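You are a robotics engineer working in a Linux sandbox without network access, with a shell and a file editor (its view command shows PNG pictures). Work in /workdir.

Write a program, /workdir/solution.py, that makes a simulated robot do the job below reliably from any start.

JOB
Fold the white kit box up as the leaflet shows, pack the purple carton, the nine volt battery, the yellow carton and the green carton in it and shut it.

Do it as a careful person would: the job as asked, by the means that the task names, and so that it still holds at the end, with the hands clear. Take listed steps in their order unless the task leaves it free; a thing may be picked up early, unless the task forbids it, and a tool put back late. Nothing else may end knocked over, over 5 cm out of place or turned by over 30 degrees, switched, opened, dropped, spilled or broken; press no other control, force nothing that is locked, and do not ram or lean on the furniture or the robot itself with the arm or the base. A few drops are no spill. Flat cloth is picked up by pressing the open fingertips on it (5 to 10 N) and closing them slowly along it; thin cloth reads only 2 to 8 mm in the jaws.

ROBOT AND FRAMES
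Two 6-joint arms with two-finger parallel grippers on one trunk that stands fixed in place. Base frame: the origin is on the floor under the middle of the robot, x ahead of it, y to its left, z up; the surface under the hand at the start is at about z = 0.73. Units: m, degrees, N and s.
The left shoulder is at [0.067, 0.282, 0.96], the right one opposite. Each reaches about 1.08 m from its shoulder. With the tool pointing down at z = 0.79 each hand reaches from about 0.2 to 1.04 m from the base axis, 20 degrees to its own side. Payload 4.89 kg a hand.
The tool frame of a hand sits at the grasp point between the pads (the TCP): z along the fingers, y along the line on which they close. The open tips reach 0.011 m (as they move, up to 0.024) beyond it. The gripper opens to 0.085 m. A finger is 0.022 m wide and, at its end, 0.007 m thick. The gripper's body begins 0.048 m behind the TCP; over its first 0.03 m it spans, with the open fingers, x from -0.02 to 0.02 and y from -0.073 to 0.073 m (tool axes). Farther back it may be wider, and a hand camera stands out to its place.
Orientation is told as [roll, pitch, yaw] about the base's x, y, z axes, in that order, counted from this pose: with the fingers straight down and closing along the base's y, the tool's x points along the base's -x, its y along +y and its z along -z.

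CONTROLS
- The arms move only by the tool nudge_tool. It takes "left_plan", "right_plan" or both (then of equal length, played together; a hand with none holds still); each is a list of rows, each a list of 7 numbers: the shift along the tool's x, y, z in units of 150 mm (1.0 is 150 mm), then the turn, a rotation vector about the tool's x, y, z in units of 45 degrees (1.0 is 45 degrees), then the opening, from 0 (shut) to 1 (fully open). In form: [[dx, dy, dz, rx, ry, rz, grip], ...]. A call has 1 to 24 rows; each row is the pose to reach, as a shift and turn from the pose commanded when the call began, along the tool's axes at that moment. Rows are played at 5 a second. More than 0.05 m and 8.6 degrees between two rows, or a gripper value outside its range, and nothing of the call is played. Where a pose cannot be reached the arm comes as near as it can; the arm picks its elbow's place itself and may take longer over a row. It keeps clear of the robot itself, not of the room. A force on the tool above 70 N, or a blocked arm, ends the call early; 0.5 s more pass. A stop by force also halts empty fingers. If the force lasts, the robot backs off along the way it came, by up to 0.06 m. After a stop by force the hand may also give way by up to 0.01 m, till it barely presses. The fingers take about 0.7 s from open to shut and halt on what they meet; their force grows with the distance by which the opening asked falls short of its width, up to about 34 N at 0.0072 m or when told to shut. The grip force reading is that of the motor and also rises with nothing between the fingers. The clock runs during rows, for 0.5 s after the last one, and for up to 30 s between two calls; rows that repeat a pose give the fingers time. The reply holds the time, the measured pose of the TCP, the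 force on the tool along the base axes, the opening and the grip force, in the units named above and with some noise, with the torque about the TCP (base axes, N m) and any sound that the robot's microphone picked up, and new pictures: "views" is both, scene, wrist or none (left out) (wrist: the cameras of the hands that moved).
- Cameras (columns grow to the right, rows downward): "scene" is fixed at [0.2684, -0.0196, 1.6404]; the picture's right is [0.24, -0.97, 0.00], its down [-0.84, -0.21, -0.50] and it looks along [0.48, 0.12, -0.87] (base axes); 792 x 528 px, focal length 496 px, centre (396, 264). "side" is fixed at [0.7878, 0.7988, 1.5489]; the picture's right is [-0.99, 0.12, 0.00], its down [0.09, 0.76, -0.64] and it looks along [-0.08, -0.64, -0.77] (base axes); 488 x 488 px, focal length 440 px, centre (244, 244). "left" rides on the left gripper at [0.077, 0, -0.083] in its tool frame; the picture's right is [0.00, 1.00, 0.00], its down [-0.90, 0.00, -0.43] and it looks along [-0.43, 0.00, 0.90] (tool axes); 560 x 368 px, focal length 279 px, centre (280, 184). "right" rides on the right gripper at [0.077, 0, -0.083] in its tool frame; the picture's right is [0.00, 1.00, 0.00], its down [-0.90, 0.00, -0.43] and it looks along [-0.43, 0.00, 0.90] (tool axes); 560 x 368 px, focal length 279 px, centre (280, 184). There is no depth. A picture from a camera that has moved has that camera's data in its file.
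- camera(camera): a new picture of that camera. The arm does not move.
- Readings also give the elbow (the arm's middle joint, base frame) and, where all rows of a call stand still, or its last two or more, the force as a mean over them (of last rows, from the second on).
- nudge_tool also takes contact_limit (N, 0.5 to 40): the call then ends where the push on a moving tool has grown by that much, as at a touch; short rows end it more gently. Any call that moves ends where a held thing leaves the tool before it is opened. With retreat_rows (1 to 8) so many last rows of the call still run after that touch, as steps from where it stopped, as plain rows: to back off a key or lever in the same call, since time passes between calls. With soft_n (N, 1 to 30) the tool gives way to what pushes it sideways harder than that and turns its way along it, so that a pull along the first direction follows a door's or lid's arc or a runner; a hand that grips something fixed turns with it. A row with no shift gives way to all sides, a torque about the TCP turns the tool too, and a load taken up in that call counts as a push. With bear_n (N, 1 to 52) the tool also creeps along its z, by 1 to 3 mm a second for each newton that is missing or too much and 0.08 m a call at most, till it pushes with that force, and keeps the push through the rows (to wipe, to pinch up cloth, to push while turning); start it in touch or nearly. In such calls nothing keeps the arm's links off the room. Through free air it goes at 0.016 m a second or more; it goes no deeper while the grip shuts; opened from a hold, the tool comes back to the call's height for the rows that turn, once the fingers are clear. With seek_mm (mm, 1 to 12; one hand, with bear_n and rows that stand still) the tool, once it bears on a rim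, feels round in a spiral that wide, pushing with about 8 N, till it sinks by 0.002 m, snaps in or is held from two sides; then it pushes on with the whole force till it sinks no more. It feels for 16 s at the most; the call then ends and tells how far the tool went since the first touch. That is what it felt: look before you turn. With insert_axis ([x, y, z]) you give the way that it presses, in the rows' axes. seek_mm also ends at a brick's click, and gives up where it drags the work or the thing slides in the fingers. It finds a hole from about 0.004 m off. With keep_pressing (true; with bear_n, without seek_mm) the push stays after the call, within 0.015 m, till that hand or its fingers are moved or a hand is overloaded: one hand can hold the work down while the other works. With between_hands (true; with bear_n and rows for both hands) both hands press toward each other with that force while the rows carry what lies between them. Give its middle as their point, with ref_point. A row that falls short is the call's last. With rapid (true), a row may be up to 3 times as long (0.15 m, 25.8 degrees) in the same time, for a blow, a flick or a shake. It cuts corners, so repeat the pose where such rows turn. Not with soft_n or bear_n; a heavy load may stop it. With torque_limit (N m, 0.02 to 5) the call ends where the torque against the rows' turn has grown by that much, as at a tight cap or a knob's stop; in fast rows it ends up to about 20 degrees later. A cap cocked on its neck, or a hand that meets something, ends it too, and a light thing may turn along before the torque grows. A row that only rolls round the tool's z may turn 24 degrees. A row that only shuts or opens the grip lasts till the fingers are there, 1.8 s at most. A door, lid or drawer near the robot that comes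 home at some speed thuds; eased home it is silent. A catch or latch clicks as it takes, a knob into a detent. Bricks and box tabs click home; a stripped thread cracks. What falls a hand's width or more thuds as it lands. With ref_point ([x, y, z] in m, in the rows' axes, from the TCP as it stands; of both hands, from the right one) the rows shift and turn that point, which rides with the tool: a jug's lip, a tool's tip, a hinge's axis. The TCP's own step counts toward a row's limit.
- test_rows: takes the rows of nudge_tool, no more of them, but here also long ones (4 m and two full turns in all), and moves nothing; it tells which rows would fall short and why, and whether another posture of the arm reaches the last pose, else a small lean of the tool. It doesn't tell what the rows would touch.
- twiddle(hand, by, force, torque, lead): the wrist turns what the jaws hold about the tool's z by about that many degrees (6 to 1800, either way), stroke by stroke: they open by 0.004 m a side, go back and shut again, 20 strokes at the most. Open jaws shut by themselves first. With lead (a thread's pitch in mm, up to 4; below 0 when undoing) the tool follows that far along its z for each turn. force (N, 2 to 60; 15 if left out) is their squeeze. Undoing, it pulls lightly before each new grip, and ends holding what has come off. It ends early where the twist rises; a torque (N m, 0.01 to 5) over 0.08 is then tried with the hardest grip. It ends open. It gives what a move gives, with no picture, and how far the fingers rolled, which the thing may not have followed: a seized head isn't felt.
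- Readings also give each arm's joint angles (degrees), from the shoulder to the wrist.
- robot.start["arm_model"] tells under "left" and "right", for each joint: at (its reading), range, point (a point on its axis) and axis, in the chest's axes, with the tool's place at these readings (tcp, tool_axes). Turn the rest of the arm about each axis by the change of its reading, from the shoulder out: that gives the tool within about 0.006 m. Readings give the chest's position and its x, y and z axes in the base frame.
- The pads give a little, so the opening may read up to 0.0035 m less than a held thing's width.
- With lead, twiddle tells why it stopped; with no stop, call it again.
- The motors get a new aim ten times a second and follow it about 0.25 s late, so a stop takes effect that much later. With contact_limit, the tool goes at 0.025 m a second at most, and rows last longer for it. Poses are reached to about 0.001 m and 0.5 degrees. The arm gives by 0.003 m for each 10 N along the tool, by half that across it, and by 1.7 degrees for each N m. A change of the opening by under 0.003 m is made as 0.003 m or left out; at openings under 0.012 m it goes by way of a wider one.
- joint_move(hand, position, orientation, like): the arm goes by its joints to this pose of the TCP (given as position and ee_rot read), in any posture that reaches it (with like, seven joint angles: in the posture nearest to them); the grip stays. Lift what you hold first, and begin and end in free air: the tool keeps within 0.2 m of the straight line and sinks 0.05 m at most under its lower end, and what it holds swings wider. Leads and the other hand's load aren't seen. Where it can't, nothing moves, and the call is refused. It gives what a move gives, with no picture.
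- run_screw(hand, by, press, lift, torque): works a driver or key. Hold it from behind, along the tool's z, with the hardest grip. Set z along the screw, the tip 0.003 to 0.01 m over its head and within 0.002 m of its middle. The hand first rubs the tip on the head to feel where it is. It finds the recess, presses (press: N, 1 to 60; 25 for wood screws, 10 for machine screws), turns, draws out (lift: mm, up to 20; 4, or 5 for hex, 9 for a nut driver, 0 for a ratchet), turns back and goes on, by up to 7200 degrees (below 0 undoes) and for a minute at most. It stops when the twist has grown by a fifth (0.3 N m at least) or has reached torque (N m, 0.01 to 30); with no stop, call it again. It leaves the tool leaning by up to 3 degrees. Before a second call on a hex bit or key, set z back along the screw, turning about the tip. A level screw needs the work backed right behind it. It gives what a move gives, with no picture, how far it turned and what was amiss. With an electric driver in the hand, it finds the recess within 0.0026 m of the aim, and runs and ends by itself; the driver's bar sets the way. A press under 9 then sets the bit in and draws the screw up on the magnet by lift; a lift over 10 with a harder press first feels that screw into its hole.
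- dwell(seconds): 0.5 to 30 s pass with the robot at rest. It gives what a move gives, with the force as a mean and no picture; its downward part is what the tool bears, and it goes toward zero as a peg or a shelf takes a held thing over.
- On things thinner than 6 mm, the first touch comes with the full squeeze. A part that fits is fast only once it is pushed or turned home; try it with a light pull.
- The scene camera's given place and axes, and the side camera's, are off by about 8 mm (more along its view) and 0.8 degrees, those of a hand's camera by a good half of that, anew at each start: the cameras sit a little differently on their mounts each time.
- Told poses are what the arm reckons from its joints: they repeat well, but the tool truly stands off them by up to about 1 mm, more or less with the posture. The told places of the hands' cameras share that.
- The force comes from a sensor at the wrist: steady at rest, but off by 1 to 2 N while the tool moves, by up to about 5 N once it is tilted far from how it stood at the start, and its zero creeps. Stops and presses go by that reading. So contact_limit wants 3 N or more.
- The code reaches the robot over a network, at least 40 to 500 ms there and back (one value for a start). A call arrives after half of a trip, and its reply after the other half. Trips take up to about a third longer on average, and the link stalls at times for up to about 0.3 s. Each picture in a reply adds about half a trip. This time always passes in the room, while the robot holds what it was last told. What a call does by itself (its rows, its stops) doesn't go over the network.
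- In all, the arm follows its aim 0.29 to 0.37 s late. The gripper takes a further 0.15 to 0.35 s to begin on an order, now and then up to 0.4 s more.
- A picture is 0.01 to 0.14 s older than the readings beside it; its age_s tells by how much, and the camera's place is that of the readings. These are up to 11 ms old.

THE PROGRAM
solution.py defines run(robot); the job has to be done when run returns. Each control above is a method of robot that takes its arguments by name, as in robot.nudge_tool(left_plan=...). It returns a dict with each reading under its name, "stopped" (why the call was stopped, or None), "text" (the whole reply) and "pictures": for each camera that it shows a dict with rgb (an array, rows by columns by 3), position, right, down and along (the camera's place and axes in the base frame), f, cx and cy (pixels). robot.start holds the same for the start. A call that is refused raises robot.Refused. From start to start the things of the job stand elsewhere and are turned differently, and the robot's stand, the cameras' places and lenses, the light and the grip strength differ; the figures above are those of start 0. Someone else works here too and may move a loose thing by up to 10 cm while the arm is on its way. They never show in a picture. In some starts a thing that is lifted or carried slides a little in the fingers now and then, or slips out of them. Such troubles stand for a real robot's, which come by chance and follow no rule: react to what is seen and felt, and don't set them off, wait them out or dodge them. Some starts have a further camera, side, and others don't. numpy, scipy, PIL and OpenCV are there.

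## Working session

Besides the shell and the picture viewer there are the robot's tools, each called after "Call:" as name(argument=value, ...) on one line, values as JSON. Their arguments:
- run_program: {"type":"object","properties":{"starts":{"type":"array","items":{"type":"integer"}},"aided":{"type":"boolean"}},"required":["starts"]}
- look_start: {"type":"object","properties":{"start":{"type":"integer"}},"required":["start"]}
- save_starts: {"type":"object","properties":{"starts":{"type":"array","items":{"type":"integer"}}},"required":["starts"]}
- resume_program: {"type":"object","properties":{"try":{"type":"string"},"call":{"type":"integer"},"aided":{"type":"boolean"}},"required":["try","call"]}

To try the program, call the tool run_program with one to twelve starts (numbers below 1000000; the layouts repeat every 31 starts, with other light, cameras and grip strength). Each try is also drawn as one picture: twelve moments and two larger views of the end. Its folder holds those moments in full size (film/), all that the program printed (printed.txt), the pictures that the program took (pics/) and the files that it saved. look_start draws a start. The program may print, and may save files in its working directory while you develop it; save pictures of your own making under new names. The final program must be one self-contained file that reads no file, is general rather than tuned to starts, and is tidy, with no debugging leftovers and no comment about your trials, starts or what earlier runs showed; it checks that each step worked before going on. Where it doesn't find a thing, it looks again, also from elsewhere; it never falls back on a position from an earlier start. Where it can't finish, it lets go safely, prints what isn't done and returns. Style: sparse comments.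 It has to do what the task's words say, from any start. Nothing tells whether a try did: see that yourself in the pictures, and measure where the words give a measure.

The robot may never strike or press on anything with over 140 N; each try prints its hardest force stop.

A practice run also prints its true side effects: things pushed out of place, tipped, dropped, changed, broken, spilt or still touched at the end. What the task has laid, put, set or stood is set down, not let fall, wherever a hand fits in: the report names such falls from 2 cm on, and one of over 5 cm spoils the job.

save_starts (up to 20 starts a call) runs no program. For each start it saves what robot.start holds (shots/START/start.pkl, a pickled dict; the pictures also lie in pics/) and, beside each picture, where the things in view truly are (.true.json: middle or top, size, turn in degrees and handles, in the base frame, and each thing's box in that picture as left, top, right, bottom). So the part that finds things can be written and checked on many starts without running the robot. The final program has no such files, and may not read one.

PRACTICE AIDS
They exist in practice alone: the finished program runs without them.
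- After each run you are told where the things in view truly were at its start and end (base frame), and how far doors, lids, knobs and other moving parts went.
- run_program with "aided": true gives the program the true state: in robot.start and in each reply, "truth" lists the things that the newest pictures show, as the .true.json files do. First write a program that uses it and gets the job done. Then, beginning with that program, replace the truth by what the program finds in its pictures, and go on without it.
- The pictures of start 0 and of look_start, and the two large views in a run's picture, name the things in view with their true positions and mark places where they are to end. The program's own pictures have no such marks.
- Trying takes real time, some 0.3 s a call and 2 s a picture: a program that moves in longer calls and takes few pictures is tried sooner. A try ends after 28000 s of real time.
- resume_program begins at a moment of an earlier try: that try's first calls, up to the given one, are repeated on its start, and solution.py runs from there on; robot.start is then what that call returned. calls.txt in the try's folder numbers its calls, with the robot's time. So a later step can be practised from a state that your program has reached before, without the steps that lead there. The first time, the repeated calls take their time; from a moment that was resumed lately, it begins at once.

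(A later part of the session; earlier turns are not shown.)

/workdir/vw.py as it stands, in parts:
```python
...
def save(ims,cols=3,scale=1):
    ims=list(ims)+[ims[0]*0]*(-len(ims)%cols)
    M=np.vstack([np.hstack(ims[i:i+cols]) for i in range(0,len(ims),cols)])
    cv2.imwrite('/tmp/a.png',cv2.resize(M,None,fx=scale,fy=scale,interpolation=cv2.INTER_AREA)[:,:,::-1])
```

View /workdir/runs/070_start1411/film.png

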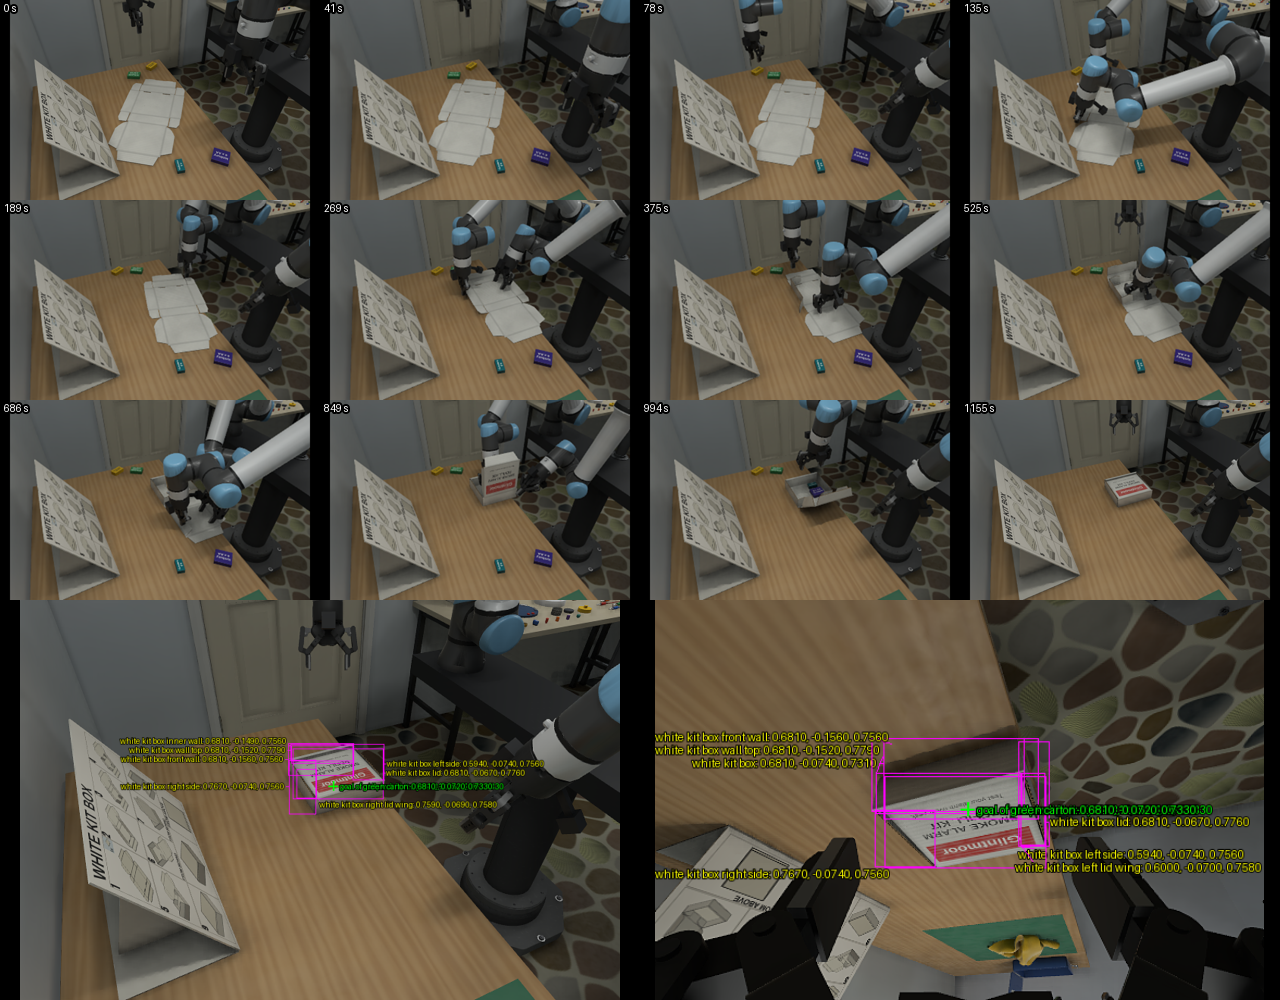

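```bash
cd /workdir && python - <<'E'
from PIL import Image
a=Image.open('runs/070_start1411/pics/544_right.png'); b=Image.open('runs/070_start1413/pics/470_right.png')
c=Image.open('runs/070_start1411/pics/566_right.png'); d=Image.open('runs/070_start1413/pics/492_right.png')
o=Image.new('RGB',(1120,736))
for i,im in enumerate((a,b,c,d)): o.paste(im,((i%2)*560,(i//2)*368))
o.save('/tmp/inside_check.png')
E
cat runs/070_start*/printed.txt | sort | uniq -c; cmp solution.py runs/070_start1411/solution.py && echo same; grep -n "#" solution.py; grep -n "open(\|pickle\|truth\|import \|print(" solution.py
```

```text
     12 The box is folded, packed and shut.
      1 Trying to fold the flap: the card's edge was not felt.
same
21:PAD = 0.011  # half a finger's width
195:# One half of each panel's free outline, front to back, in the box's axes.
204:# The front and the sides of the latched tray, as seen from above.
368:    white = colour[..., 2] - 0.6 * colour[..., 0]  # about zero on wood, in light or shade
504:Pose = namedtuple("Pose", "centre axes")  # the axes are rows: along the length, the width and the thickness
616:OVERHANG = 0.061  # from the table's edge to the middle of the box while it is folded
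623:# For each fold: which hand works, where and how it leans; then where the other holds, its camera side, lean and opening.
642:Hold = namedtuple("Hold", "hand width pose")  # the pose is in the tool's axes, from the fingertips
1082:        if goal is None:  # Leave it where the other hand can take it on.
1118:        # The arm gives more along the tool than across it; pressing this way keeps the tips from wandering.
1141:            # Creased first, this fold leads the roll, so that the tabs pass over the floor.
1149:            # Only creased: its spring against the front wall is what keeps the lid shut.
1421:            if rot[0, 2] > 0.5:  # With its wrist toward the trunk, the arm has no room to rise.
6:import re
7:from collections import namedtuple
8:from itertools import combinations, product
10:import cv2
11:import numpy as np
12:from scipy.optimize import least_squares, minimize
13:from scipy.spatial.transform import Rotation
672:def footprint(corners):
973:        room = [-cv2.pointPolygonTest(footprint(other.corners()), tuple(point[:2]), True)
1325:        taken = [footprint(box.local(other.corners())) for other in self.items if other not in items and self.stowed(other)]
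1333:                         if not any(cv2.intersectConvexConvex(footprint(spot + shape), other)[0]
1338:            taken.append(footprint(spot + CORNERS[:4, :2] * (length, width)))
1449:                print(f"Trying to {name}: {trouble}.")
1453:                print(f"Drawing back: {trouble}.")
1462:            print("Not done: " + "; ".join(name for name, _ in steps[done:]) + ".")
1464:    print("The box is folded, packed and shut.")
```

View /tmp/inside_check.png

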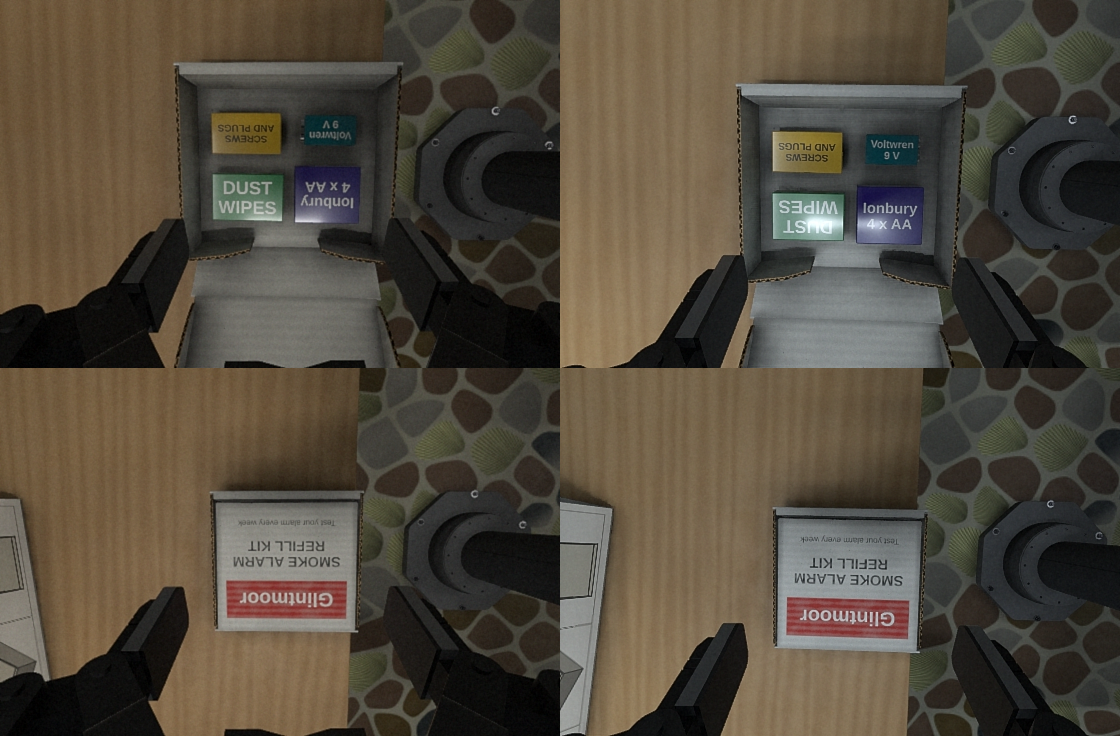

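```bash
cd /workdir && head -5 runs/070_start1395/calls.txt | cut -c1-220; for d in runs/070_start*; do echo $d $(grep -ci "left the tool" $d/calls.txt) $(grep -ci "thud" $d/calls.txt) $(grep -ci "stopped" $d/calls.txt); done; cut -d' ' -f2- runs/070_start*/calls.txt | sed 's/[0-9.-]\+/N/g' | cut -c1-110 | sort | uniq -c | sort -rn | head -20; python - <<'E'
import glob,os
used=sorted({int(p.split('start')[1]) for p in glob.glob('runs/06[12]_start*')+glob.glob('runs/070_start*')})
print(sorted({n%31 for n in used}), 'not run unaided:', sorted(set(range(31))-{n%31 for n in used}))
E
```

```text
1 3.1 s nudge_tool
2 3.2 s camera
3 3.3 s camera
4 6.1 s nudge_tool
5 6.2 s camera
runs/070_start1395 0 0 0
runs/070_start1402 0 0 0
runs/070_start1407 0 0 0
runs/070_start1409 0 0 0
runs/070_start1411 0 0 0
runs/070_start1413 0 0 0
runs/070_start1416 0 0 0
runs/070_start1418 0 0 0
runs/070_start1420 0 0 0
runs/070_start1422 0 0 0
runs/070_start1424 0 0 0
runs/070_start1425 0 0 0
   4183 N s nudge_tool
   1322 N s camera
    208 N s test_rows
    120 N s dwell
[0, 1, 2, 3, 4, 5, 6, 7, 8, 9, 10, 11, 12, 14, 16, 18, 20, 21, 22, 23, 25, 27, 29, 30] not run unaided: [13, 15, 17, 19, 24, 26, 28]
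```

Call:
run_program(starts=[1563,1565,1567,1569,1574,1576,1578,1572,1570,1553])

```text
start 1563: the program ran to its end; ended at 1244 s after 534 calls; force stops 0; side effects: none; picture: runs/071_start1563/film.png
truly, at the start (base frame, m): white kit box middle [0.761, -0.006, 0.731], turned -31.0 degrees; purple carton middle [0.857, 0.376, 0.738], turned -141.0 degrees; white kit box inside top [0.762, -0.004, 0.733], turned -31.0 degrees; nine volt battery middle [0.718, 0.317, 0.739], turned 83.0 degrees; yellow carton middle [0.714, -0.307, 0.74], turned 34.0 degrees; green carton middle [0.857, -0.254, 0.739], turned 98.0 degrees; white kit box left lid wing middle [0.781, 0.226, 0.731], turned to 0.0 degrees (shut 90.0, open 0.0); white kit box left back ear middle [0.719, 0.141, 0.731], turned to 0.0 degrees (shut 90.0, open 0.0); white kit box inner wall middle [0.679, -0.144, 0.731], turned to 0.0 degrees (shut 90.0, open 0.0); white kit box wall top middle [0.693, -0.12, 0.731], turned to -0.0 degrees (shut 90.0, open 0.0); white kit box left front ear middle [0.611, -0.042, 0.731], turned to -0.0 degrees (shut 90.0, open 0.0); white kit box front wall middle [0.707, -0.097, 0.731], turned to -0.0 degrees (shut 90.0, open 0.0); white kit box left side middle [0.665, 0.051, 0.731], turned to 0.0 degrees (shut 90.0, open 0.0); white kit box lid middle [0.866, 0.172, 0.731], turned to 0.0 degrees (shut 90.0, open 0.0); white kit box right front ear middle [0.801, -0.154, 0.731], turned to -0.0 degrees (shut 90.0, open 0.0); white kit box back wall middle [0.814, 0.085, 0.731], turned to -0.0 degrees (shut 90.0, open 0.0)
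truly, at the end (base frame, m): white kit box middle [0.681, -0.034, 0.731], turned 0.0 degrees; purple carton middle [0.643, -0.008, 0.741], turned -180.0 degrees; white kit box inside top [0.681, -0.032, 0.733], turned 0.0 degrees; nine volt battery middle [0.641, -0.068, 0.742], turned -179.0 degrees; yellow carton middle [0.717, -0.064, 0.743], turned 0.0 degrees; green carton middle [0.716, -0.006, 0.742], turned -1.0 degrees; white kit box wall top middle [0.681, -0.112, 0.779], turned to 93.1 degrees (shut 90.0, open 0.0); white kit box left front ear middle [0.624, -0.112, 0.756], turned to 89.6 degrees (shut 90.0, open 0.0); white kit box front wall middle [0.681, -0.116, 0.756], turned to 89.4 degrees (shut 90.0, open 0.0); white kit box inner wall middle [0.681, -0.109, 0.755], turned to 86.1 degrees (shut 90.0, open 0.0); white kit box lid flap middle [0.681, -0.104, 0.753], turned to 85.4 degrees (shut 90.0, open 0.0); white kit box right front ear middle [0.739, -0.112, 0.756], turned to 89.6 degrees (shut 90.0, open 0.0); white kit box left side middle [0.594, -0.034, 0.756], turned to 89.8 degrees (shut 90.0, open 0.0); white kit box lid middle [0.681, -0.027, 0.776], turned to 94.4 degrees (shut 90.0, open 0.0); white kit box left lid wing middle [0.601, -0.03, 0.758], turned to 95.3 degrees (shut 90.0, open 0.0); white kit box right lid wing middle [0.76, -0.029, 0.758], turned to 99.5 degrees (shut 90.0, open 0.0)
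truly, parts that move: white kit box left lid wing turns from 90 (shut) to 0 (open) degrees: 0 at the start, 0 to 160.2 on the way, 95.3 at the end; white kit box left back ear turns from 90 (shut) to 0 (open) degrees: 0 at the start, -69.9 to 162.5 on the way, 94 at the end; white kit box inner wall turns from 90 (shut) to 0 (open) degrees: 0 at the start, 0 to 125.2 on the way, 86.1 at the end; white kit box wall top turns from 90 (shut) to 0 (open) degrees: -0 at the start, -0 to 95.2 on the way, 93.1 at the end; white kit box left front ear turns from 90 (shut) to 0 (open) degrees: -0 at the start, -70 to 152.6 on the way, 89.6 at the end; white kit box front wall turns from 90 (shut) to 0 (open) degrees: -0 at the start, -1.1 to 90.6 on the way, 89.4 at the end; white kit box left side turns from 90 (shut) to 0 (open) degrees: 0 at the start, 0 to 158.1 on the way, 89.8 at the end; white kit box lid turns from 90 (shut) to 0 (open) degrees: 0 at the start, -0.5 to 94.4 on the way, 94.4 at the end
The box is folded, packed and shut.

start 1565: the program ran to its end; ended at 1053 s after 444 calls; force stops 0; side effects: none; picture: runs/071_start1565/film.png
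truly, at the start (base frame, m): white kit box middle [0.777, -0.089, 0.731], turned 19.0 degrees; purple carton middle [0.922, 0.31, 0.738], turned -52.0 degrees; white kit box inside top [0.777, -0.088, 0.733], turned 19.0 degrees; nine volt battery middle [0.7, 0.391, 0.739], turned -169.0 degrees; yellow carton middle [0.801, -0.373, 0.74], turned -78.0 degrees; green carton middle [0.921, -0.365, 0.739], turned -25.0 degrees; white kit box left front ear middle [0.708, -0.227, 0.731], turned to -0.0 degrees (shut 90.0, open 0.0); white kit box left side middle [0.672, -0.125, 0.731], turned to 0.0 degrees (shut 90.0, open 0.0); white kit box lid flap middle [0.679, 0.197, 0.731], turned to 0.0 degrees (shut 90.0, open 0.0); white kit box wall top middle [0.82, -0.215, 0.731], turned to -0.0 degrees (shut 90.0, open 0.0); white kit box inner wall middle [0.829, -0.241, 0.731], turned to -0.0 degrees (shut 90.0, open 0.0); white kit box front wall middle [0.812, -0.189, 0.731], turned to -0.0 degrees (shut 90.0, open 0.0); white kit box lid middle [0.71, 0.106, 0.731], turned to -0.0 degrees (shut 90.0, open 0.0); white kit box right lid wing middle [0.804, 0.141, 0.731], turned to 0.0 degrees (shut 90.0, open 0.0); white kit box left lid wing middle [0.614, 0.076, 0.731], turned to 0.0 degrees (shut 90.0, open 0.0); white kit box left back ear middle [0.639, -0.026, 0.731], turned to 0.0 degrees (shut 90.0, open 0.0)
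truly, at the end (base frame, m): white kit box middle [0.729, -0.059, 0.731], turned 0.0 degrees; purple carton middle [0.69, -0.034, 0.741], turned 0.0 degrees; white kit box inside top [0.729, -0.058, 0.733], turned 0.0 degrees; nine volt battery middle [0.688, -0.095, 0.742], turned 180.0 degrees; yellow carton middle [0.764, -0.09, 0.743], turned 180.0 degrees; green carton middle [0.763, -0.032, 0.742], turned 0.0 degrees; white kit box wall top middle [0.729, -0.138, 0.779], turned to 92.9 degrees (shut 90.0, open 0.0); white kit box left front ear middle [0.671, -0.138, 0.756], turned to 89.6 degrees (shut 90.0, open 0.0); white kit box front wall middle [0.729, -0.141, 0.756], turned to 89.4 degrees (shut 90.0, open 0.0); white kit box inner wall middle [0.729, -0.134, 0.756], turned to 86.3 degrees (shut 90.0, open 0.0); white kit box lid flap middle [0.729, -0.13, 0.753], turned to 85.5 degrees (shut 90.0, open 0.0); white kit box right front ear middle [0.786, -0.138, 0.756], turned to 89.6 degrees (shut 90.0, open 0.0); white kit box left side middle [0.642, -0.059, 0.756], turned to 89.8 degrees (shut 90.0, open 0.0); white kit box lid middle [0.729, -0.053, 0.776], turned to 94.3 degrees (shut 90.0, open 0.0); white kit box left lid wing middle [0.648, -0.055, 0.758], turned to 94.9 degrees (shut 90.0, open 0.0); white kit box right lid wing middle [0.808, -0.055, 0.758], turned to 99.0 degrees (shut 90.0, open 0.0)
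truly, parts that move: white kit box left front ear turns from 90 (shut) to 0 (open) degrees: -0 at the start, -68.9 to 146 on the way, 89.6 at the end; white kit box left side turns from 90 (shut) to 0 (open) degrees: 0 at the start, 0 to 157.8 on the way, 89.8 at the end; white kit box lid flap turns from 90 (shut) to 0 (open) degrees: 0 at the start, 0 to 102.9 on the way, 85.5 at the end; white kit box wall top turns from 90 (shut) to 0 (open) degrees: -0 at the start, -0 to 95.1 on the way, 92.9 at the end; white kit box inner wall turns from 90 (shut) to 0 (open) degrees: -0 at the start, -0 to 124.3 on the way, 86.3 at the end; white kit box front wall turns from 90 (shut) to 0 (open) degrees: -0 at the start, -1.1 to 90.6 on the way, 89.4 at the end; white kit box lid turns from 90 (shut) to 0 (open) degrees: -0 at the start, -0.6 to 94.3 on the way, 94.3 at the end; white kit box right lid wing turns from 90 (shut) to 0 (open) degrees: 0 at the start, 0 to 166.5 on the way, 99 at the end
The box is folded, packed and shut.

start 1567: the program ran to its end; ended at 1062 s after 468 calls; force stops 0; side effects: none; picture: runs/071_start1567/film.png
truly, at the start (base frame, m): white kit box middle [0.751, -0.052, 0.731], turned 1.0 degrees; purple carton middle [0.714, 0.401, 0.738], turned 54.0 degrees; white kit box inside top [0.751, -0.05, 0.733], turned 1.0 degrees; nine volt battery middle [0.808, 0.37, 0.739], turned -48.0 degrees; yellow carton middle [0.79, -0.356, 0.74], turned -171.0 degrees; green carton middle [0.676, -0.321, 0.739], turned -65.0 degrees; white kit box left front ear middle [0.642, -0.161, 0.731], turned to -0.0 degrees (shut 90.0, open 0.0); white kit box left lid wing middle [0.647, 0.156, 0.731], turned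 to 0.0 degrees (shut 90.0, open 0.0); white kit box inner wall middle [0.753, -0.212, 0.731], turned to 0.0 degrees (shut 90.0, open 0.0); white kit box left side middle [0.64, -0.054, 0.731], turned to -0.0 degrees (shut 90.0, open 0.0); white kit box wall top middle [0.753, -0.185, 0.731], turned to -0.0 degrees (shut 90.0, open 0.0); white kit box left back ear middle [0.639, 0.052, 0.731], turned to 0.0 degrees (shut 90.0, open 0.0); white kit box front wall middle [0.753, -0.158, 0.731], turned to -0.0 degrees (shut 90.0, open 0.0); white kit box lid middle [0.748, 0.154, 0.731], turned to 0.0 degrees (shut 90.0, open 0.0); white kit box lid flap middle [0.746, 0.25, 0.731], turned to 0.0 degrees (shut 90.0, open 0.0); white kit box back wall middle [0.749, 0.054, 0.731], turned to -0.0 degrees (shut 90.0, open 0.0)
truly, at the end (base frame, m): white kit box middle [0.728, -0.059, 0.731], turned 0.0 degrees; purple carton middle [0.689, -0.034, 0.741], turned 0.0 degrees; white kit box inside top [0.728, -0.057, 0.733], turned 0.0 degrees; nine volt battery middle [0.69, -0.093, 0.742], turned 0.0 degrees; yellow carton middle [0.763, -0.09, 0.743], turned 180.0 degrees; green carton middle [0.764, -0.033, 0.742], turned 0.0 degrees; white kit box wall top middle [0.728, -0.138, 0.779], turned to 93.0 degrees (shut 90.0, open 0.0); white kit box left front ear middle [0.671, -0.137, 0.756], turned to 89.6 degrees (shut 90.0, open 0.0); white kit box front wall middle [0.728, -0.141, 0.756], turned to 89.4 degrees (shut 90.0, open 0.0); white kit box inner wall middle [0.728, -0.134, 0.756], turned to 86.2 degrees (shut 90.0, open 0.0); white kit box lid flap middle [0.728, -0.13, 0.753], turned to 85.5 degrees (shut 90.0, open 0.0); white kit box right front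 ear middle [0.785, -0.138, 0.756], turned to 89.6 degrees (shut 90.0, open 0.0); white kit box left side middle [0.642, -0.059, 0.756], turned to 89.8 degrees (shut 90.0, open 0.0); white kit box lid middle [0.728, -0.053, 0.776], turned to 94.3 degrees (shut 90.0, open 0.0); white kit box left lid wing middle [0.648, -0.055, 0.758], turned to 95.4 degrees (shut 90.0, open 0.0); white kit box right lid wing middle [0.807, -0.055, 0.758], turned to 99.6 degrees (shut 90.0, open 0.0)
truly, parts that move: white kit box left front ear turns from 90 (shut) to 0 (open) degrees: -0 at the start, -71.6 to 152.5 on the way, 89.6 at the end; white kit box left lid wing turns from 90 (shut) to 0 (open) degrees: 0 at the start, 0 to 160.4 on the way, 95.4 at the end; white kit box inner wall turns from 90 (shut) to 0 (open) degrees: 0 at the start, 0 to 125.9 on the way, 86.2 at the end; white kit box left side turns from 90 (shut) to 0 (open) degrees: -0 at the start, -0 to 158.6 on the way, 89.8 at the end; white kit box wall top turns from 90 (shut) to 0 (open) degrees: -0 at the start, -0 to 95.4 on the way, 93 at the end; white kit box left back ear turns from 90 (shut) to 0 (open) degrees: 0 at the start, -71.5 to 163.4 on the way, 93.8 at the end; white kit box front wall turns from 90 (shut) to 0 (open) degrees: -0 at the start, -1.1 to 90.6 on the way, 89.4 at the end; white kit box lid turns from 90 (shut) to 0 (open) degrees: 0 at the start, -0.4 to 94.3 on the way, 94.3 at the end
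The box is folded, packed and shut.

start 1569: the program ran to its end; ended at 1038 s after 470 calls; force stops 0; side effects: none; picture: runs/071_start1569/film.png
truly, at the start (base frame, m): white kit box middle [0.842, -0.226, 0.731], turned 27.0 degrees; purple carton middle [0.728, 0.306, 0.738], turned -20.0 degrees; white kit box inside top [0.842, -0.225, 0.733], turned 27.0 degrees; nine volt battery middle [0.878, 0.166, 0.739], turned 177.0 degrees; yellow carton middle [0.691, -0.401, 0.74], turned 59.0 degrees; green carton middle [0.87, -0.467, 0.739], turned 15.0 degrees; white kit box lid flap middle [0.703, 0.042, 0.731], turned to 0.0 degrees (shut 90.0, open 0.0); white kit box left front ear middle [0.794, -0.372, 0.731], turned to -0.0 degrees (shut 90.0, open 0.0); white kit box left lid wing middle [0.657, -0.086, 0.731], turned to 0.0 degrees (shut 90.0, open 0.0); white kit box left side middle [0.744, -0.277, 0.731], turned to 0.0 degrees (shut 90.0, open 0.0); white kit box lid middle [0.748, -0.043, 0.731], turned to 0.0 degrees (shut 90.0, open 0.0); white kit box left back ear middle [0.696, -0.184, 0.731], turned to 0.0 degrees (shut 90.0, open 0.0); white kit box right lid wing middle [0.835, 0.006, 0.731], turned to 0.0 degrees (shut 90.0, open 0.0); white kit box front wall middle [0.891, -0.32, 0.731], turned to -0.0 degrees (shut 90.0, open 0.0); white kit box wall top middle [0.904, -0.344, 0.731], turned to -0.0 degrees (shut 90.0, open 0.0)
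truly, at the end (base frame, m): white kit box middle [0.727, -0.104, 0.731], turned 0.0 degrees; purple carton middle [0.69, -0.078, 0.741], turned -1.0 degrees; white kit box inside top [0.727, -0.102, 0.733], turned 0.0 degrees; nine volt battery middle [0.686, -0.137, 0.742], turned 180.0 degrees; yellow carton middle [0.764, -0.134, 0.743], turned -1.0 degrees; green carton middle [0.763, -0.077, 0.742], turned 0.0 degrees; white kit box wall top middle [0.727, -0.182, 0.779], turned to 92.4 degrees (shut 90.0, open 0.0); white kit box left front ear middle [0.67, -0.182, 0.756], turned to 89.6 degrees (shut 90.0, open 0.0); white kit box front wall middle [0.727, -0.185, 0.756], turned to 89.4 degrees (shut 90.0, open 0.0); white kit box inner wall middle [0.727, -0.178, 0.756], turned to 86.8 degrees (shut 90.0, open 0.0); white kit box lid flap middle [0.727, -0.174, 0.753], turned to 85.2 degrees (shut 90.0, open 0.0); white kit box right front ear middle [0.784, -0.182, 0.756], turned to 89.6 degrees (shut 90.0, open 0.0); white kit box left side middle [0.641, -0.103, 0.756], turned to 89.7 degrees (shut 90.0, open 0.0); white kit box lid middle [0.727, -0.097, 0.776], turned to 94.5 degrees (shut 90.0, open 0.0); white kit box left lid wing middle [0.647, -0.099, 0.758], turned to 95.8 degrees (shut 90.0, open 0.0); white kit box right lid wing middle [0.806, -0.1, 0.758], turned to 99.5 degrees (shut 90.0, open 0.0)
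truly, parts that move: white kit box lid flap turns from 90 (shut) to 0 (open) degrees: 0 at the start, 0 to 104.3 on the way, 85.2 at the end; white kit box left front ear turns from 90 (shut) to 0 (open) degrees: -0 at the start, -69.9 to 152.7 on the way, 89.6 at the end; white kit box left lid wing turns from 90 (shut) to 0 (open) degrees: 0 at the start, -0.9 to 161.1 on the way, 95.8 at the end; white kit box left side turns from 90 (shut) to 0 (open) degrees: 0 at the start, -0.1 to 158.1 on the way, 89.7 at the end; white kit box lid turns from 90 (shut) to 0 (open) degrees: 0 at the start, -0.5 to 94.5 on the way, 94.5 at the end; white kit box left back ear turns from 90 (shut) to 0 (open) degrees: 0 at the start, -69.9 to 162.4 on the way, 92.7 at the end; white kit box right lid wing turns from 90 (shut) to 0 (open) degrees: 0 at the start, 0 to 167.5 on the way, 99.5 at the end; white kit box front wall turns from 90 (shut) to 0 (open) degrees: -0 at the start, -1.2 to 90.6 on the way, 89.4 at the end
The box is folded, packed and shut.

start 1574: the program ran to its end; ended at 1246 s after 489 calls; force stops 0; side effects: none; picture: runs/071_start1574/film.png
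truly, at the start (base frame, m): white kit box middle [0.822, -0.165, 0.731], turned -4.0 degrees; purple carton middle [0.788, 0.318, 0.738], turned 161.0 degrees; white kit box inside top [0.822, -0.163, 0.733], turned -4.0 degrees; nine volt battery middle [0.845, 0.246, 0.739], turned -162.0 degrees; yellow carton middle [0.65, -0.34, 0.74], turned 161.0 degrees; green carton middle [0.912, -0.423, 0.739], turned -163.0 degrees; white kit box left front ear middle [0.704, -0.264, 0.731], turned to -0.0 degrees (shut 90.0, open 0.0); white kit box left lid wing middle [0.736, 0.051, 0.731], turned to 0.0 degrees (shut 90.0, open 0.0); white kit box left side middle [0.711, -0.157, 0.731], turned to 0.0 degrees (shut 90.0, open 0.0); white kit box inner wall middle [0.81, -0.325, 0.731], turned to 0.0 degrees (shut 90.0, open 0.0); white kit box lid flap middle [0.843, 0.137, 0.731], turned to 0.0 degrees (shut 90.0, open 0.0); white kit box wall top middle [0.812, -0.298, 0.731], turned to -0.0 degrees (shut 90.0, open 0.0); white kit box left back ear middle [0.719, -0.052, 0.731], turned to 0.0 degrees (shut 90.0, open 0.0); white kit box front wall middle [0.814, -0.27, 0.731], turned to -0.0 degrees (shut 90.0, open 0.0); white kit box lid middle [0.836, 0.041, 0.731], turned to 0.0 degrees (shut 90.0, open 0.0)
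truly, at the end (base frame, m): white kit box middle [0.679, -0.063, 0.731], turned 0.0 degrees; purple carton middle [0.641, -0.037, 0.741], turned -180.0 degrees; white kit box inside top [0.679, -0.061, 0.733], turned 0.0 degrees; nine volt battery middle [0.639, -0.096, 0.742], turned 180.0 degrees; yellow carton middle [0.715, -0.093, 0.743], turned -180.0 degrees; green carton middle [0.715, -0.036, 0.742], turned 180.0 degrees; white kit box wall top middle [0.679, -0.141, 0.779], turned to 92.9 degrees (shut 90.0, open 0.0); white kit box left front ear middle [0.622, -0.141, 0.756], turned to 89.6 degrees (shut 90.0, open 0.0); white kit box front wall middle [0.679, -0.144, 0.756], turned to 89.4 degrees (shut 90.0, open 0.0); white kit box inner wall middle [0.679, -0.137, 0.756], turned to 86.2 degrees (shut 90.0, open 0.0); white kit box lid flap middle [0.679, -0.133, 0.753], turned to 85.3 degrees (shut 90.0, open 0.0); white kit box right front ear middle [0.737, -0.141, 0.756], turned to 89.6 degrees (shut 90.0, open 0.0); white kit box left side middle [0.593, -0.063, 0.756], turned to 89.8 degrees (shut 90.0, open 0.0); white kit box lid middle [0.679, -0.056, 0.776], turned to 94.4 degrees (shut 90.0, open 0.0); white kit box left lid wing middle [0.599, -0.058, 0.758], turned to 95.7 degrees (shut 90.0, open 0.0); white kit box right lid wing middle [0.758, -0.058, 0.758], turned to 99.4 degrees (shut 90.0, open 0.0)
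truly, parts that move: white kit box left front ear turns from 90 (shut) to 0 (open) degrees: -0 at the start, -72.5 to 151.8 on the way, 89.6 at the end; white kit box left lid wing turns from 90 (shut) to 0 (open) degrees: 0 at the start, 0 to 160.8 on the way, 95.7 at the end; white kit box left side turns from 90 (shut) to 0 (open) degrees: 0 at the start, 0 to 158.9 on the way, 89.8 at the end; white kit box inner wall turns from 90 (shut) to 0 (open) degrees: 0 at the start, 0 to 126.8 on the way, 86.2 at the end; white kit box lid flap turns from 90 (shut) to 0 (open) degrees: 0 at the start, 0 to 102.8 on the way, 85.3 at the end; white kit box wall top turns from 90 (shut) to 0 (open) degrees: -0 at the start, -0 to 95.2 on the way, 92.9 at the end; white kit box left back ear turns from 90 (shut) to 0 (open) degrees: 0 at the start, -72.4 to 163 on the way, 93.7 at the end; white kit box front wall turns from 90 (shut) to 0 (open) degrees: -0 at the start, -1.3 to 90.6 on the way, 89.4 at the end
Trying to fold the far side: the panel was not felt to bend.
The box is folded, packed and shut.

start 1576: the program ran to its end; ended at 1221 s after 503 calls; force stops 0; side effects: none; picture: runs/071_start1576/film.png
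truly, at the start (base frame, m): white kit box middle [0.759, -0.169, 0.731], turned -42.0 degrees; purple carton middle [0.706, 0.333, 0.738], turned -49.0 degrees; white kit box inside top [0.761, -0.168, 0.733], turned -42.0 degrees; nine volt battery middle [0.71, 0.107, 0.739], turned -88.0 degrees; yellow carton middle [0.711, -0.421, 0.74], turned 60.0 degrees; green carton middle [0.903, -0.381, 0.739], turned -70.0 degrees; white kit box inner wall middle [0.652, -0.288, 0.731], turned to 0.0 degrees (shut 90.0, open 0.0); white kit box wall top middle [0.67, -0.268, 0.731], turned to -0.0 degrees (shut 90.0, open 0.0); white kit box front wall middle [0.688, -0.248, 0.731], turned to -0.0 degrees (shut 90.0, open 0.0); white kit box right front ear middle [0.769, -0.323, 0.731], turned to -0.0 degrees (shut 90.0, open 0.0); white kit box left front ear middle [0.605, -0.175, 0.731], turned to -0.0 degrees (shut 90.0, open 0.0); white kit box right side middle [0.841, -0.244, 0.731], turned to 0.0 degrees (shut 90.0, open 0.0); white kit box left side middle [0.677, -0.095, 0.731], turned to 0.0 degrees (shut 90.0, open 0.0); white kit box left back ear middle [0.748, -0.017, 0.731], turned to 0.0 degrees (shut 90.0, open 0.0); white kit box left lid wing middle [0.826, 0.053, 0.731], turned to 0.0 degrees (shut 90.0, open 0.0); white kit box back wall middle [0.83, -0.091, 0.731], turned to -0.0 degrees (shut 90.0, open 0.0)
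truly, at the end (base frame, m): white kit box middle [0.68, -0.063, 0.731], turned 0.0 degrees; purple carton middle [0.642, -0.038, 0.741], turned 0.0 degrees; white kit box inside top [0.68, -0.062, 0.733], turned 0.0 degrees; nine volt battery middle [0.643, -0.098, 0.742], turned 0.0 degrees; yellow carton middle [0.718, -0.094, 0.743], turned 0.0 degrees; green carton middle [0.716, -0.036, 0.742], turned 180.0 degrees; white kit box wall top middle [0.68, -0.142, 0.779], turned to 92.9 degrees (shut 90.0, open 0.0); white kit box left front ear middle [0.623, -0.142, 0.756], turned to 89.6 degrees (shut 90.0, open 0.0); white kit box front wall middle [0.68, -0.145, 0.756], turned to 89.4 degrees (shut 90.0, open 0.0); white kit box inner wall middle [0.68, -0.138, 0.756], turned to 86.2 degrees (shut 90.0, open 0.0); white kit box lid flap middle [0.68, -0.134, 0.753], turned to 85.3 degrees (shut 90.0, open 0.0); white kit box right front ear middle [0.738, -0.142, 0.756], turned to 89.6 degrees (shut 90.0, open 0.0); white kit box left side middle [0.594, -0.063, 0.756], turned to 89.8 degrees (shut 90.0, open 0.0); white kit box lid middle [0.68, -0.057, 0.776], turned to 94.5 degrees (shut 90.0, open 0.0); white kit box left lid wing middle [0.6, -0.059, 0.758], turned to 95.4 degrees (shut 90.0, open 0.0); white kit box right lid wing middle [0.759, -0.059, 0.758], turned to 99.6 degrees (shut 90.0, open 0.0)
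truly, parts that move: white kit box inner wall turns from 90 (shut) to 0 (open) degrees: 0 at the start, 0 to 125.4 on the way, 86.2 at the end; white kit box wall top turns from 90 (shut) to 0 (open) degrees: -0 at the start, -0 to 95.2 on the way, 92.9 at the end; white kit box front wall turns from 90 (shut) to 0 (open) degrees: -0 at the start, -1.1 to 90.6 on the way, 89.4 at the end; white kit box right front ear turns from 90 (shut) to 0 (open) degrees: -0 at the start, -70.1 to 151.4 on the way, 89.6 at the end; white kit box left front ear turns from 90 (shut) to 0 (open) degrees: -0 at the start, -69.6 to 151.2 on the way, 89.6 at the end; white kit box right side turns from 90 (shut) to 0 (open) degrees: 0 at the start, 0 to 158.2 on the way, 89.8 at the end; white kit box left side turns from 90 (shut) to 0 (open) degrees: 0 at the start, 0 to 158 on the way, 89.8 at the end; white kit box left back ear turns from 90 (shut) to 0 (open) degrees: 0 at the start, -69.5 to 163.5 on the way, 93.6 at the end
The box is folded, packed and shut.

start 1578: the program ran to its end; ended at 1209 s after 505 calls; force stops 0; side effects: none; picture: runs/071_start1578/film.png
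truly, at the start (base frame, m): white kit box middle [0.783, 0.025, 0.731], turned -6.0 degrees; purple carton middle [0.749, 0.498, 0.738], turned 160.0 degrees; white kit box inside top [0.783, 0.026, 0.733], turned -6.0 degrees; nine volt battery middle [0.627, 0.241, 0.739], turned -136.0 degrees; yellow carton middle [0.676, -0.279, 0.74], turned 22.0 degrees; green carton middle [0.932, -0.218, 0.739], turned 167.0 degrees; white kit box left lid wing middle [0.704, 0.243, 0.731], turned to 0.0 degrees (shut 90.0, open 0.0); white kit box lid flap middle [0.813, 0.325, 0.731], turned to 0.0 degrees (shut 90.0, open 0.0); white kit box lid middle [0.803, 0.23, 0.731], turned to 0.0 degrees (shut 90.0, open 0.0); white kit box left back ear middle [0.683, 0.14, 0.731], turned to 0.0 degrees (shut 90.0, open 0.0); white kit box back wall middle [0.793, 0.13, 0.731], turned to -0.0 degrees (shut 90.0, open 0.0); white kit box right lid wing middle [0.904, 0.223, 0.731], turned to 0.0 degrees (shut 90.0, open 0.0); white kit box left side middle [0.673, 0.035, 0.731], turned to 0.0 degrees (shut 90.0, open 0.0); white kit box inner wall middle [0.767, -0.135, 0.731], turned to 0.0 degrees (shut 90.0, open 0.0); white kit box left front ear middle [0.662, -0.071, 0.731], turned to -0.0 degrees (shut 90.0, open 0.0); white kit box wall top middle [0.77, -0.108, 0.731], turned to -0.0 degrees (shut 90.0, open 0.0)
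truly, at the end (base frame, m): white kit box middle [0.684, -0.062, 0.731], turned 0.0 degrees; purple carton middle [0.647, -0.036, 0.741], turned -180.0 degrees; white kit box inside top [0.684, -0.06, 0.733], turned 0.0 degrees; nine volt battery middle [0.642, -0.095, 0.742], turned 179.0 degrees; yellow carton middle [0.718, -0.092, 0.743], turned -1.0 degrees; green carton middle [0.719, -0.034, 0.742], turned 179.0 degrees; white kit box wall top middle [0.683, -0.14, 0.779], turned to 92.8 degrees (shut 90.0, open 0.0); white kit box left front ear middle [0.626, -0.14, 0.756], turned to 89.6 degrees (shut 90.0, open 0.0); white kit box front wall middle [0.683, -0.144, 0.756], turned to 89.4 degrees (shut 90.0, open 0.0); white kit box inner wall middle [0.683, -0.137, 0.756], turned to 86.3 degrees (shut 90.0, open 0.0); white kit box lid flap middle [0.683, -0.132, 0.753], turned to 85.4 degrees (shut 90.0, open 0.0); white kit box right front ear middle [0.74, -0.141, 0.756], turned to 89.6 degrees (shut 90.0, open 0.0); white kit box left side middle [0.597, -0.061, 0.756], turned to 89.8 degrees (shut 90.0, open 0.0); white kit box lid middle [0.684, -0.055, 0.776], turned to 94.4 degrees (shut 90.0, open 0.0); white kit box left lid wing middle [0.603, -0.057, 0.758], turned to 95.6 degrees (shut 90.0, open 0.0); white kit box right lid wing middle [0.763, -0.058, 0.758], turned to 99.7 degrees (shut 90.0, open 0.0)
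truly, parts that move: white kit box left lid wing turns from 90 (shut) to 0 (open) degrees: 0 at the start, 0 to 160.7 on the way, 95.6 at the end; white kit box lid flap turns from 90 (shut) to 0 (open) degrees: 0 at the start, 0 to 103.6 on the way, 85.4 at the end; white kit box lid turns from 90 (shut) to 0 (open) degrees: 0 at the start, -0.5 to 94.4 on the way, 94.4 at the end; white kit box left back ear turns from 90 (shut) to 0 (open) degrees: 0 at the start, -72.4 to 163.4 on the way, 94.1 at the end; white kit box back wall turns from 90 (shut) to 0 (open) degrees: -0 at the start, -1.7 to 91.2 on the way, 88.1 at the end; white kit box right lid wing turns from 90 (shut) to 0 (open) degrees: 0 at the start, 0 to 167.6 on the way, 99.7 at the end; white kit box left side turns from 90 (shut) to 0 (open) degrees: 0 at the start, 0 to 158.9 on the way, 89.8 at the end; white kit box inner wall turns from 90 (shut) to 0 (open) degrees: 0 at the start, 0 to 126.7 on the way, 86.3 at the end
The box is folded, packed and shut.

start 1572: the program ran to its end; ended at 1193 s after 483 calls; force stops 0; side effects: none; picture: runs/071_start1572/film.png
truly, at the start (base frame, m): white kit box middle [0.812, 0.038, 0.731], turned 26.0 degrees; purple carton middle [0.668, 0.443, 0.738], turned 59.0 degrees; white kit box inside top [0.811, 0.039, 0.733], turned 26.0 degrees; nine volt battery middle [0.885, 0.419, 0.739], turned 13.0 degrees; yellow carton middle [0.639, -0.1, 0.74], turned -72.0 degrees; green carton middle [0.728, -0.234, 0.739], turned -25.0 degrees; white kit box lid flap middle [0.678, 0.308, 0.731], turned to 0.0 degrees (shut 90.0, open 0.0); white kit box left lid wing middle [0.629, 0.18, 0.731], turned to 0.0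 degrees (shut 90.0, open 0.0); white kit box lid middle [0.72, 0.222, 0.731], turned to 0.0 degrees (shut 90.0, open 0.0); white kit box right lid wing middle [0.809, 0.27, 0.731], turned to 0.0 degrees (shut 90.0, open 0.0); white kit box left side middle [0.713, -0.012, 0.731], turned to 0.0 degrees (shut 90.0, open 0.0); white kit box left front ear middle [0.761, -0.108, 0.731], turned to -0.0 degrees (shut 90.0, open 0.0); white kit box left back ear middle [0.666, 0.083, 0.731], turned to 0.0 degrees (shut 90.0, open 0.0); white kit box back wall middle [0.765, 0.132, 0.731], turned to -0.0 degrees (shut 90.0, open 0.0); white kit box right back ear middle [0.864, 0.181, 0.731], turned to 0.0 degrees (shut 90.0, open 0.0); white kit box front wall middle [0.859, -0.057, 0.731], turned to -0.0 degrees (shut 90.0, open 0.0)
truly, at the end (base frame, m): white kit box middle [0.681, -0.004, 0.731], turned 0.0 degrees; purple carton middle [0.644, 0.022, 0.741], turned -1.0 degrees; white kit box inside top [0.681, -0.002, 0.733], turned 0.0 degrees; nine volt battery middle [0.644, -0.038, 0.742], turned 0.0 degrees; yellow carton middle [0.717, -0.035, 0.743], turned 180.0 degrees; green carton middle [0.717, 0.023, 0.742], turned 0.0 degrees; white kit box wall top middle [0.681, -0.083, 0.779], turned to 93.0 degrees (shut 90.0, open 0.0); white kit box left front ear middle [0.623, -0.082, 0.756], turned to 89.6 degrees (shut 90.0, open 0.0); white kit box front wall middle [0.681, -0.086, 0.756], turned to 89.4 degrees (shut 90.0, open 0.0); white kit box inner wall middle [0.681, -0.079, 0.756], turned to 86.2 degrees (shut 90.0, open 0.0); white kit box lid flap middle [0.681, -0.074, 0.753], turned to 85.5 degrees (shut 90.0, open 0.0); white kit box right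 front ear middle [0.738, -0.082, 0.756], turned to 89.6 degrees (shut 90.0, open 0.0); white kit box left side middle [0.594, -0.004, 0.756], turned to 89.8 degrees (shut 90.0, open 0.0); white kit box lid middle [0.681, 0.002, 0.776], turned to 94.3 degrees (shut 90.0, open 0.0); white kit box left lid wing middle [0.601, 0.0, 0.758], turned to 95.4 degrees (shut 90.0, open 0.0); white kit box right lid wing middle [0.76, 0.0, 0.758], turned to 99.2 degrees (shut 90.0, open 0.0)
truly, parts that move: white kit box lid flap turns from 90 (shut) to 0 (open) degrees: 0 at the start, 0 to 102.8 on the way, 85.5 at the end; white kit box left lid wing turns from 90 (shut) to 0 (open) degrees: 0 at the start, 0 to 160.4 on the way, 95.4 at the end; white kit box lid turns from 90 (shut) to 0 (open) degrees: 0 at the start, -0.5 to 94.3 on the way, 94.3 at the end; white kit box right lid wing turns from 90 (shut) to 0 (open) degrees: 0 at the start, 0 to 166.6 on the way, 99.2 at the end; white kit box left side turns from 90 (shut) to 0 (open) degrees: 0 at the start, 0 to 158.1 on the way, 89.8 at the end; white kit box left front ear turns from 90 (shut) to 0 (open) degrees: -0 at the start, -70.1 to 152.3 on the way, 89.6 at the end; white kit box left back ear turns from 90 (shut) to 0 (open) degrees: 0 at the start, -70 to 165.6 on the way, 95.1 at the end; white kit box back wall turns from 90 (shut) to 0 (open) degrees: -0 at the start, -1.7 to 91.3 on the way, 88.2 at the end
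The box is folded, packed and shut.

start 1570: the program ran to its end; ended at 1156 s after 516 calls; force stops 0; side effects: none; picture: runs/071_start1570/film.png
truly, at the start (base frame, m): white kit box middle [0.858, 0.061, 0.731], turned 142.0 degrees; purple carton middle [0.775, 0.343, 0.738], turned -167.0 degrees; white kit box inside top [0.857, 0.06, 0.733], turned 142.0 degrees; nine volt battery middle [0.889, 0.403, 0.739], turned -66.0 degrees; yellow carton middle [0.794, -0.268, 0.74], turned 132.0 degrees; green carton middle [0.905, -0.279, 0.739], turned 68.0 degrees; white kit box lid flap middle [0.672, -0.177, 0.731], turned to 0.0 degrees (shut 90.0, open 0.0); white kit box right lid wing middle [0.65, -0.042, 0.731], turned to 0.0 degrees (shut 90.0, open 0.0); white kit box lid middle [0.731, -0.101, 0.731], turned to -0.0 degrees (shut 90.0, open 0.0); white kit box right back ear middle [0.706, 0.047, 0.731], turned to 0.0 degrees (shut 90.0, open 0.0); white kit box right side middle [0.771, 0.13, 0.731], turned to 0.0 degrees (shut 90.0, open 0.0); white kit box left lid wing middle [0.809, -0.165, 0.731], turned to 0.0 degrees (shut 90.0, open 0.0)
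truly, at the end (base frame, m): white kit box middle [0.78, 0.14, 0.731], turned -180.0 degrees; purple carton middle [0.815, 0.115, 0.741], turned -180.0 degrees; white kit box inside top [0.78, 0.138, 0.733], turned -180.0 degrees; nine volt battery middle [0.815, 0.173, 0.742], turned 0.0 degrees; yellow carton middle [0.742, 0.17, 0.743], turned -180.0 degrees; green carton middle [0.742, 0.112, 0.742], turned 2.0 degrees; white kit box wall top middle [0.78, 0.218, 0.779], turned to 92.7 degrees (shut 90.0, open 0.0); white kit box right front ear middle [0.722, 0.218, 0.756], turned to 89.6 degrees (shut 90.0, open 0.0); white kit box front wall middle [0.78, 0.222, 0.756], turned to 89.4 degrees (shut 90.0, open 0.0); white kit box inner wall middle [0.78, 0.214, 0.756], turned to 86.5 degrees (shut 90.0, open 0.0); white kit box lid flap middle [0.78, 0.21, 0.753], turned to 85.4 degrees (shut 90.0, open 0.0); white kit box left front ear middle [0.837, 0.219, 0.756], turned to 89.6 degrees (shut 90.0, open 0.0); white kit box right side middle [0.694, 0.139, 0.756], turned to 89.8 degrees (shut 90.0, open 0.0); white kit box lid middle [0.78, 0.133, 0.776], turned to 94.4 degrees (shut 90.0, open 0.0); white kit box right lid wing middle [0.7, 0.135, 0.758], turned to 95.3 degrees (shut 90.0, open 0.0); white kit box left lid wing middle [0.86, 0.136, 0.758], turned to 97.6 degrees (shut 90.0, open 0.0)
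truly, parts that move: white kit box lid flap turns from 90 (shut) to 0 (open) degrees: 0 at the start, 0 to 105.7 on the way, 85.4 at the end; white kit box right lid wing turns from 90 (shut) to 0 (open) degrees: 0 at the start, -0.3 to 160.3 on the way, 95.3 at the end; white kit box lid turns from 90 (shut) to 0 (open) degrees: -0 at the start, -0.3 to 94.4 on the way, 94.4 at the end; white kit box right back ear turns from 90 (shut) to 0 (open) degrees: 0 at the start, -69.2 to 164.1 on the way, 94 at the end; white kit box right side turns from 90 (shut) to 0 (open) degrees: 0 at the start, 0 to 157.9 on the way, 89.8 at the end; white kit box left lid wing turns from 90 (shut) to 0 (open) degrees: 0 at the start, 0 to 164.2 on the way, 97.6 at the end; white kit box right front ear turns from 90 (shut) to 0 (open) degrees: -0 at the start, -69.3 to 152.6 on the way, 89.6 at the end; white kit box back wall turns from 90 (shut) to 0 (open) degrees: -0 at the start, -2 to 91.3 on the way, 88.1 at the end
The box is folded, packed and shut.

start 1553: the program ran to its end; ended at 1118 s after 465 calls; force stops 0; side effects: none; picture: runs/071_start1553/film.png
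truly, at the start (base frame, m): white kit box middle [0.826, 0.022, 0.731], turned 141.0 degrees; purple carton middle [0.813, 0.401, 0.738], turned -69.0 degrees; white kit box inside top [0.825, 0.021, 0.733], turned 141.0 degrees; nine volt battery middle [0.74, 0.323, 0.739], turned 7.0 degrees; yellow carton middle [0.656, -0.321, 0.74], turned -145.0 degrees; green carton middle [0.833, -0.289, 0.739], turned -161.0 degrees; white kit box lid flap middle [0.635, -0.211, 0.731], turned to 0.0 degrees (shut 90.0, open 0.0); white kit box left lid wing middle [0.772, -0.203, 0.731], turned to 0.0 degrees (shut 90.0, open 0.0); white kit box lid middle [0.696, -0.137, 0.731], turned to 0.0 degrees (shut 90.0, open 0.0); white kit box right lid wing middle [0.616, -0.076, 0.731], turned to 0.0 degrees (shut 90.0, open 0.0); white kit box back wall middle [0.76, -0.059, 0.731], turned to -0.0 degrees (shut 90.0, open 0.0); white kit box left back ear middle [0.845, -0.129, 0.731], turned to 0.0 degrees (shut 90.0, open 0.0); white kit box right front ear middle [0.809, 0.176, 0.731], turned to -0.0 degrees (shut 90.0, open 0.0); white kit box right side middle [0.741, 0.093, 0.731], turned to 0.0 degrees (shut 90.0, open 0.0); white kit box right back ear middle [0.674, 0.011, 0.731], turned to 0.0 degrees (shut 90.0, open 0.0); white kit box left side middle [0.912, -0.048, 0.731], turned to 0.0 degrees (shut 90.0, open 0.0)
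truly, at the end (base frame, m): white kit box middle [0.68, 0.093, 0.731], turned 180.0 degrees; purple carton middle [0.715, 0.068, 0.741], turned -1.0 degrees; white kit box inside top [0.68, 0.092, 0.733], turned 180.0 degrees; nine volt battery middle [0.717, 0.127, 0.742], turned 0.0 degrees; yellow carton middle [0.642, 0.124, 0.743], turned 179.0 degrees; green carton middle [0.642, 0.066, 0.742], turned 180.0 degrees; white kit box wall top middle [0.681, 0.172, 0.779], turned to 93.1 degrees (shut 90.0, open 0.0); white kit box right front ear middle [0.623, 0.172, 0.756], turned to 89.6 degrees (shut 90.0, open 0.0); white kit box front wall middle [0.681, 0.175, 0.756], turned to 89.4 degrees (shut 90.0, open 0.0); white kit box inner wall middle [0.681, 0.168, 0.755], turned to 86.1 degrees (shut 90.0, open 0.0); white kit box lid flap middle [0.681, 0.164, 0.753], turned to 85.4 degrees (shut 90.0, open 0.0); white kit box left front ear middle [0.738, 0.171, 0.756], turned to 89.6 degrees (shut 90.0, open 0.0); white kit box right side middle [0.594, 0.094, 0.756], turned to 89.8 degrees (shut 90.0, open 0.0); white kit box right lid wing middle [0.6, 0.09, 0.758], turned to 95.8 degrees (shut 90.0, open 0.0); white kit box lid middle [0.68, 0.087, 0.776], turned to 94.3 degrees (shut 90.0, open 0.0); white kit box left lid wing middle [0.759, 0.088, 0.758], turned to 100.1 degrees (shut 90.0, open 0.0)
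truly, parts that move: white kit box lid flap turns from 90 (shut) to 0 (open) degrees: 0 at the start, 0 to 103.1 on the way, 85.4 at the end; white kit box left lid wing turns from 90 (shut) to 0 (open) degrees: 0 at the start, 0 to 168.3 on the way, 100.1 at the end; white kit box lid turns from 90 (shut) to 0 (open) degrees: 0 at the start, -0.5 to 94.3 on the way, 94.3 at the end; white kit box right lid wing turns from 90 (shut) to 0 (open) degrees: 0 at the start, 0 to 161.1 on the way, 95.8 at the end; white kit box back wall turns from 90 (shut) to 0 (open) degrees: -0 at the start, -2.1 to 91.3 on the way, 88.1 at the end; white kit box left back ear turns from 90 (shut) to 0 (open) degrees: 0 at the start, -70.7 to 163.4 on the way, 94.1 at the end; white kit box right front ear turns from 90 (shut) to 0 (open) degrees: -0 at the start, -71.7 to 152.4 on the way, 89.6 at the end; white kit box right side turns from 90 (shut) to 0 (open) degrees: 0 at the start, 0 to 158.7 on the way, 89.8 at the end
The box is folded, packed and shut.
```

```bash
cd /workdir && cmp solution.py runs/071_start1553/solution.py && cmp solution.py sol_v3.py && echo "solution.py is the tested file" && cat runs/07[01]_start*/printed.txt | sort | uniq -c
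```

```text
solution.py is the tested file
     22 The box is folded, packed and shut.
      1 Trying to fold the far side: the panel was not felt to bend.
      1 Trying to fold the flap: the card's edge was not felt.
```

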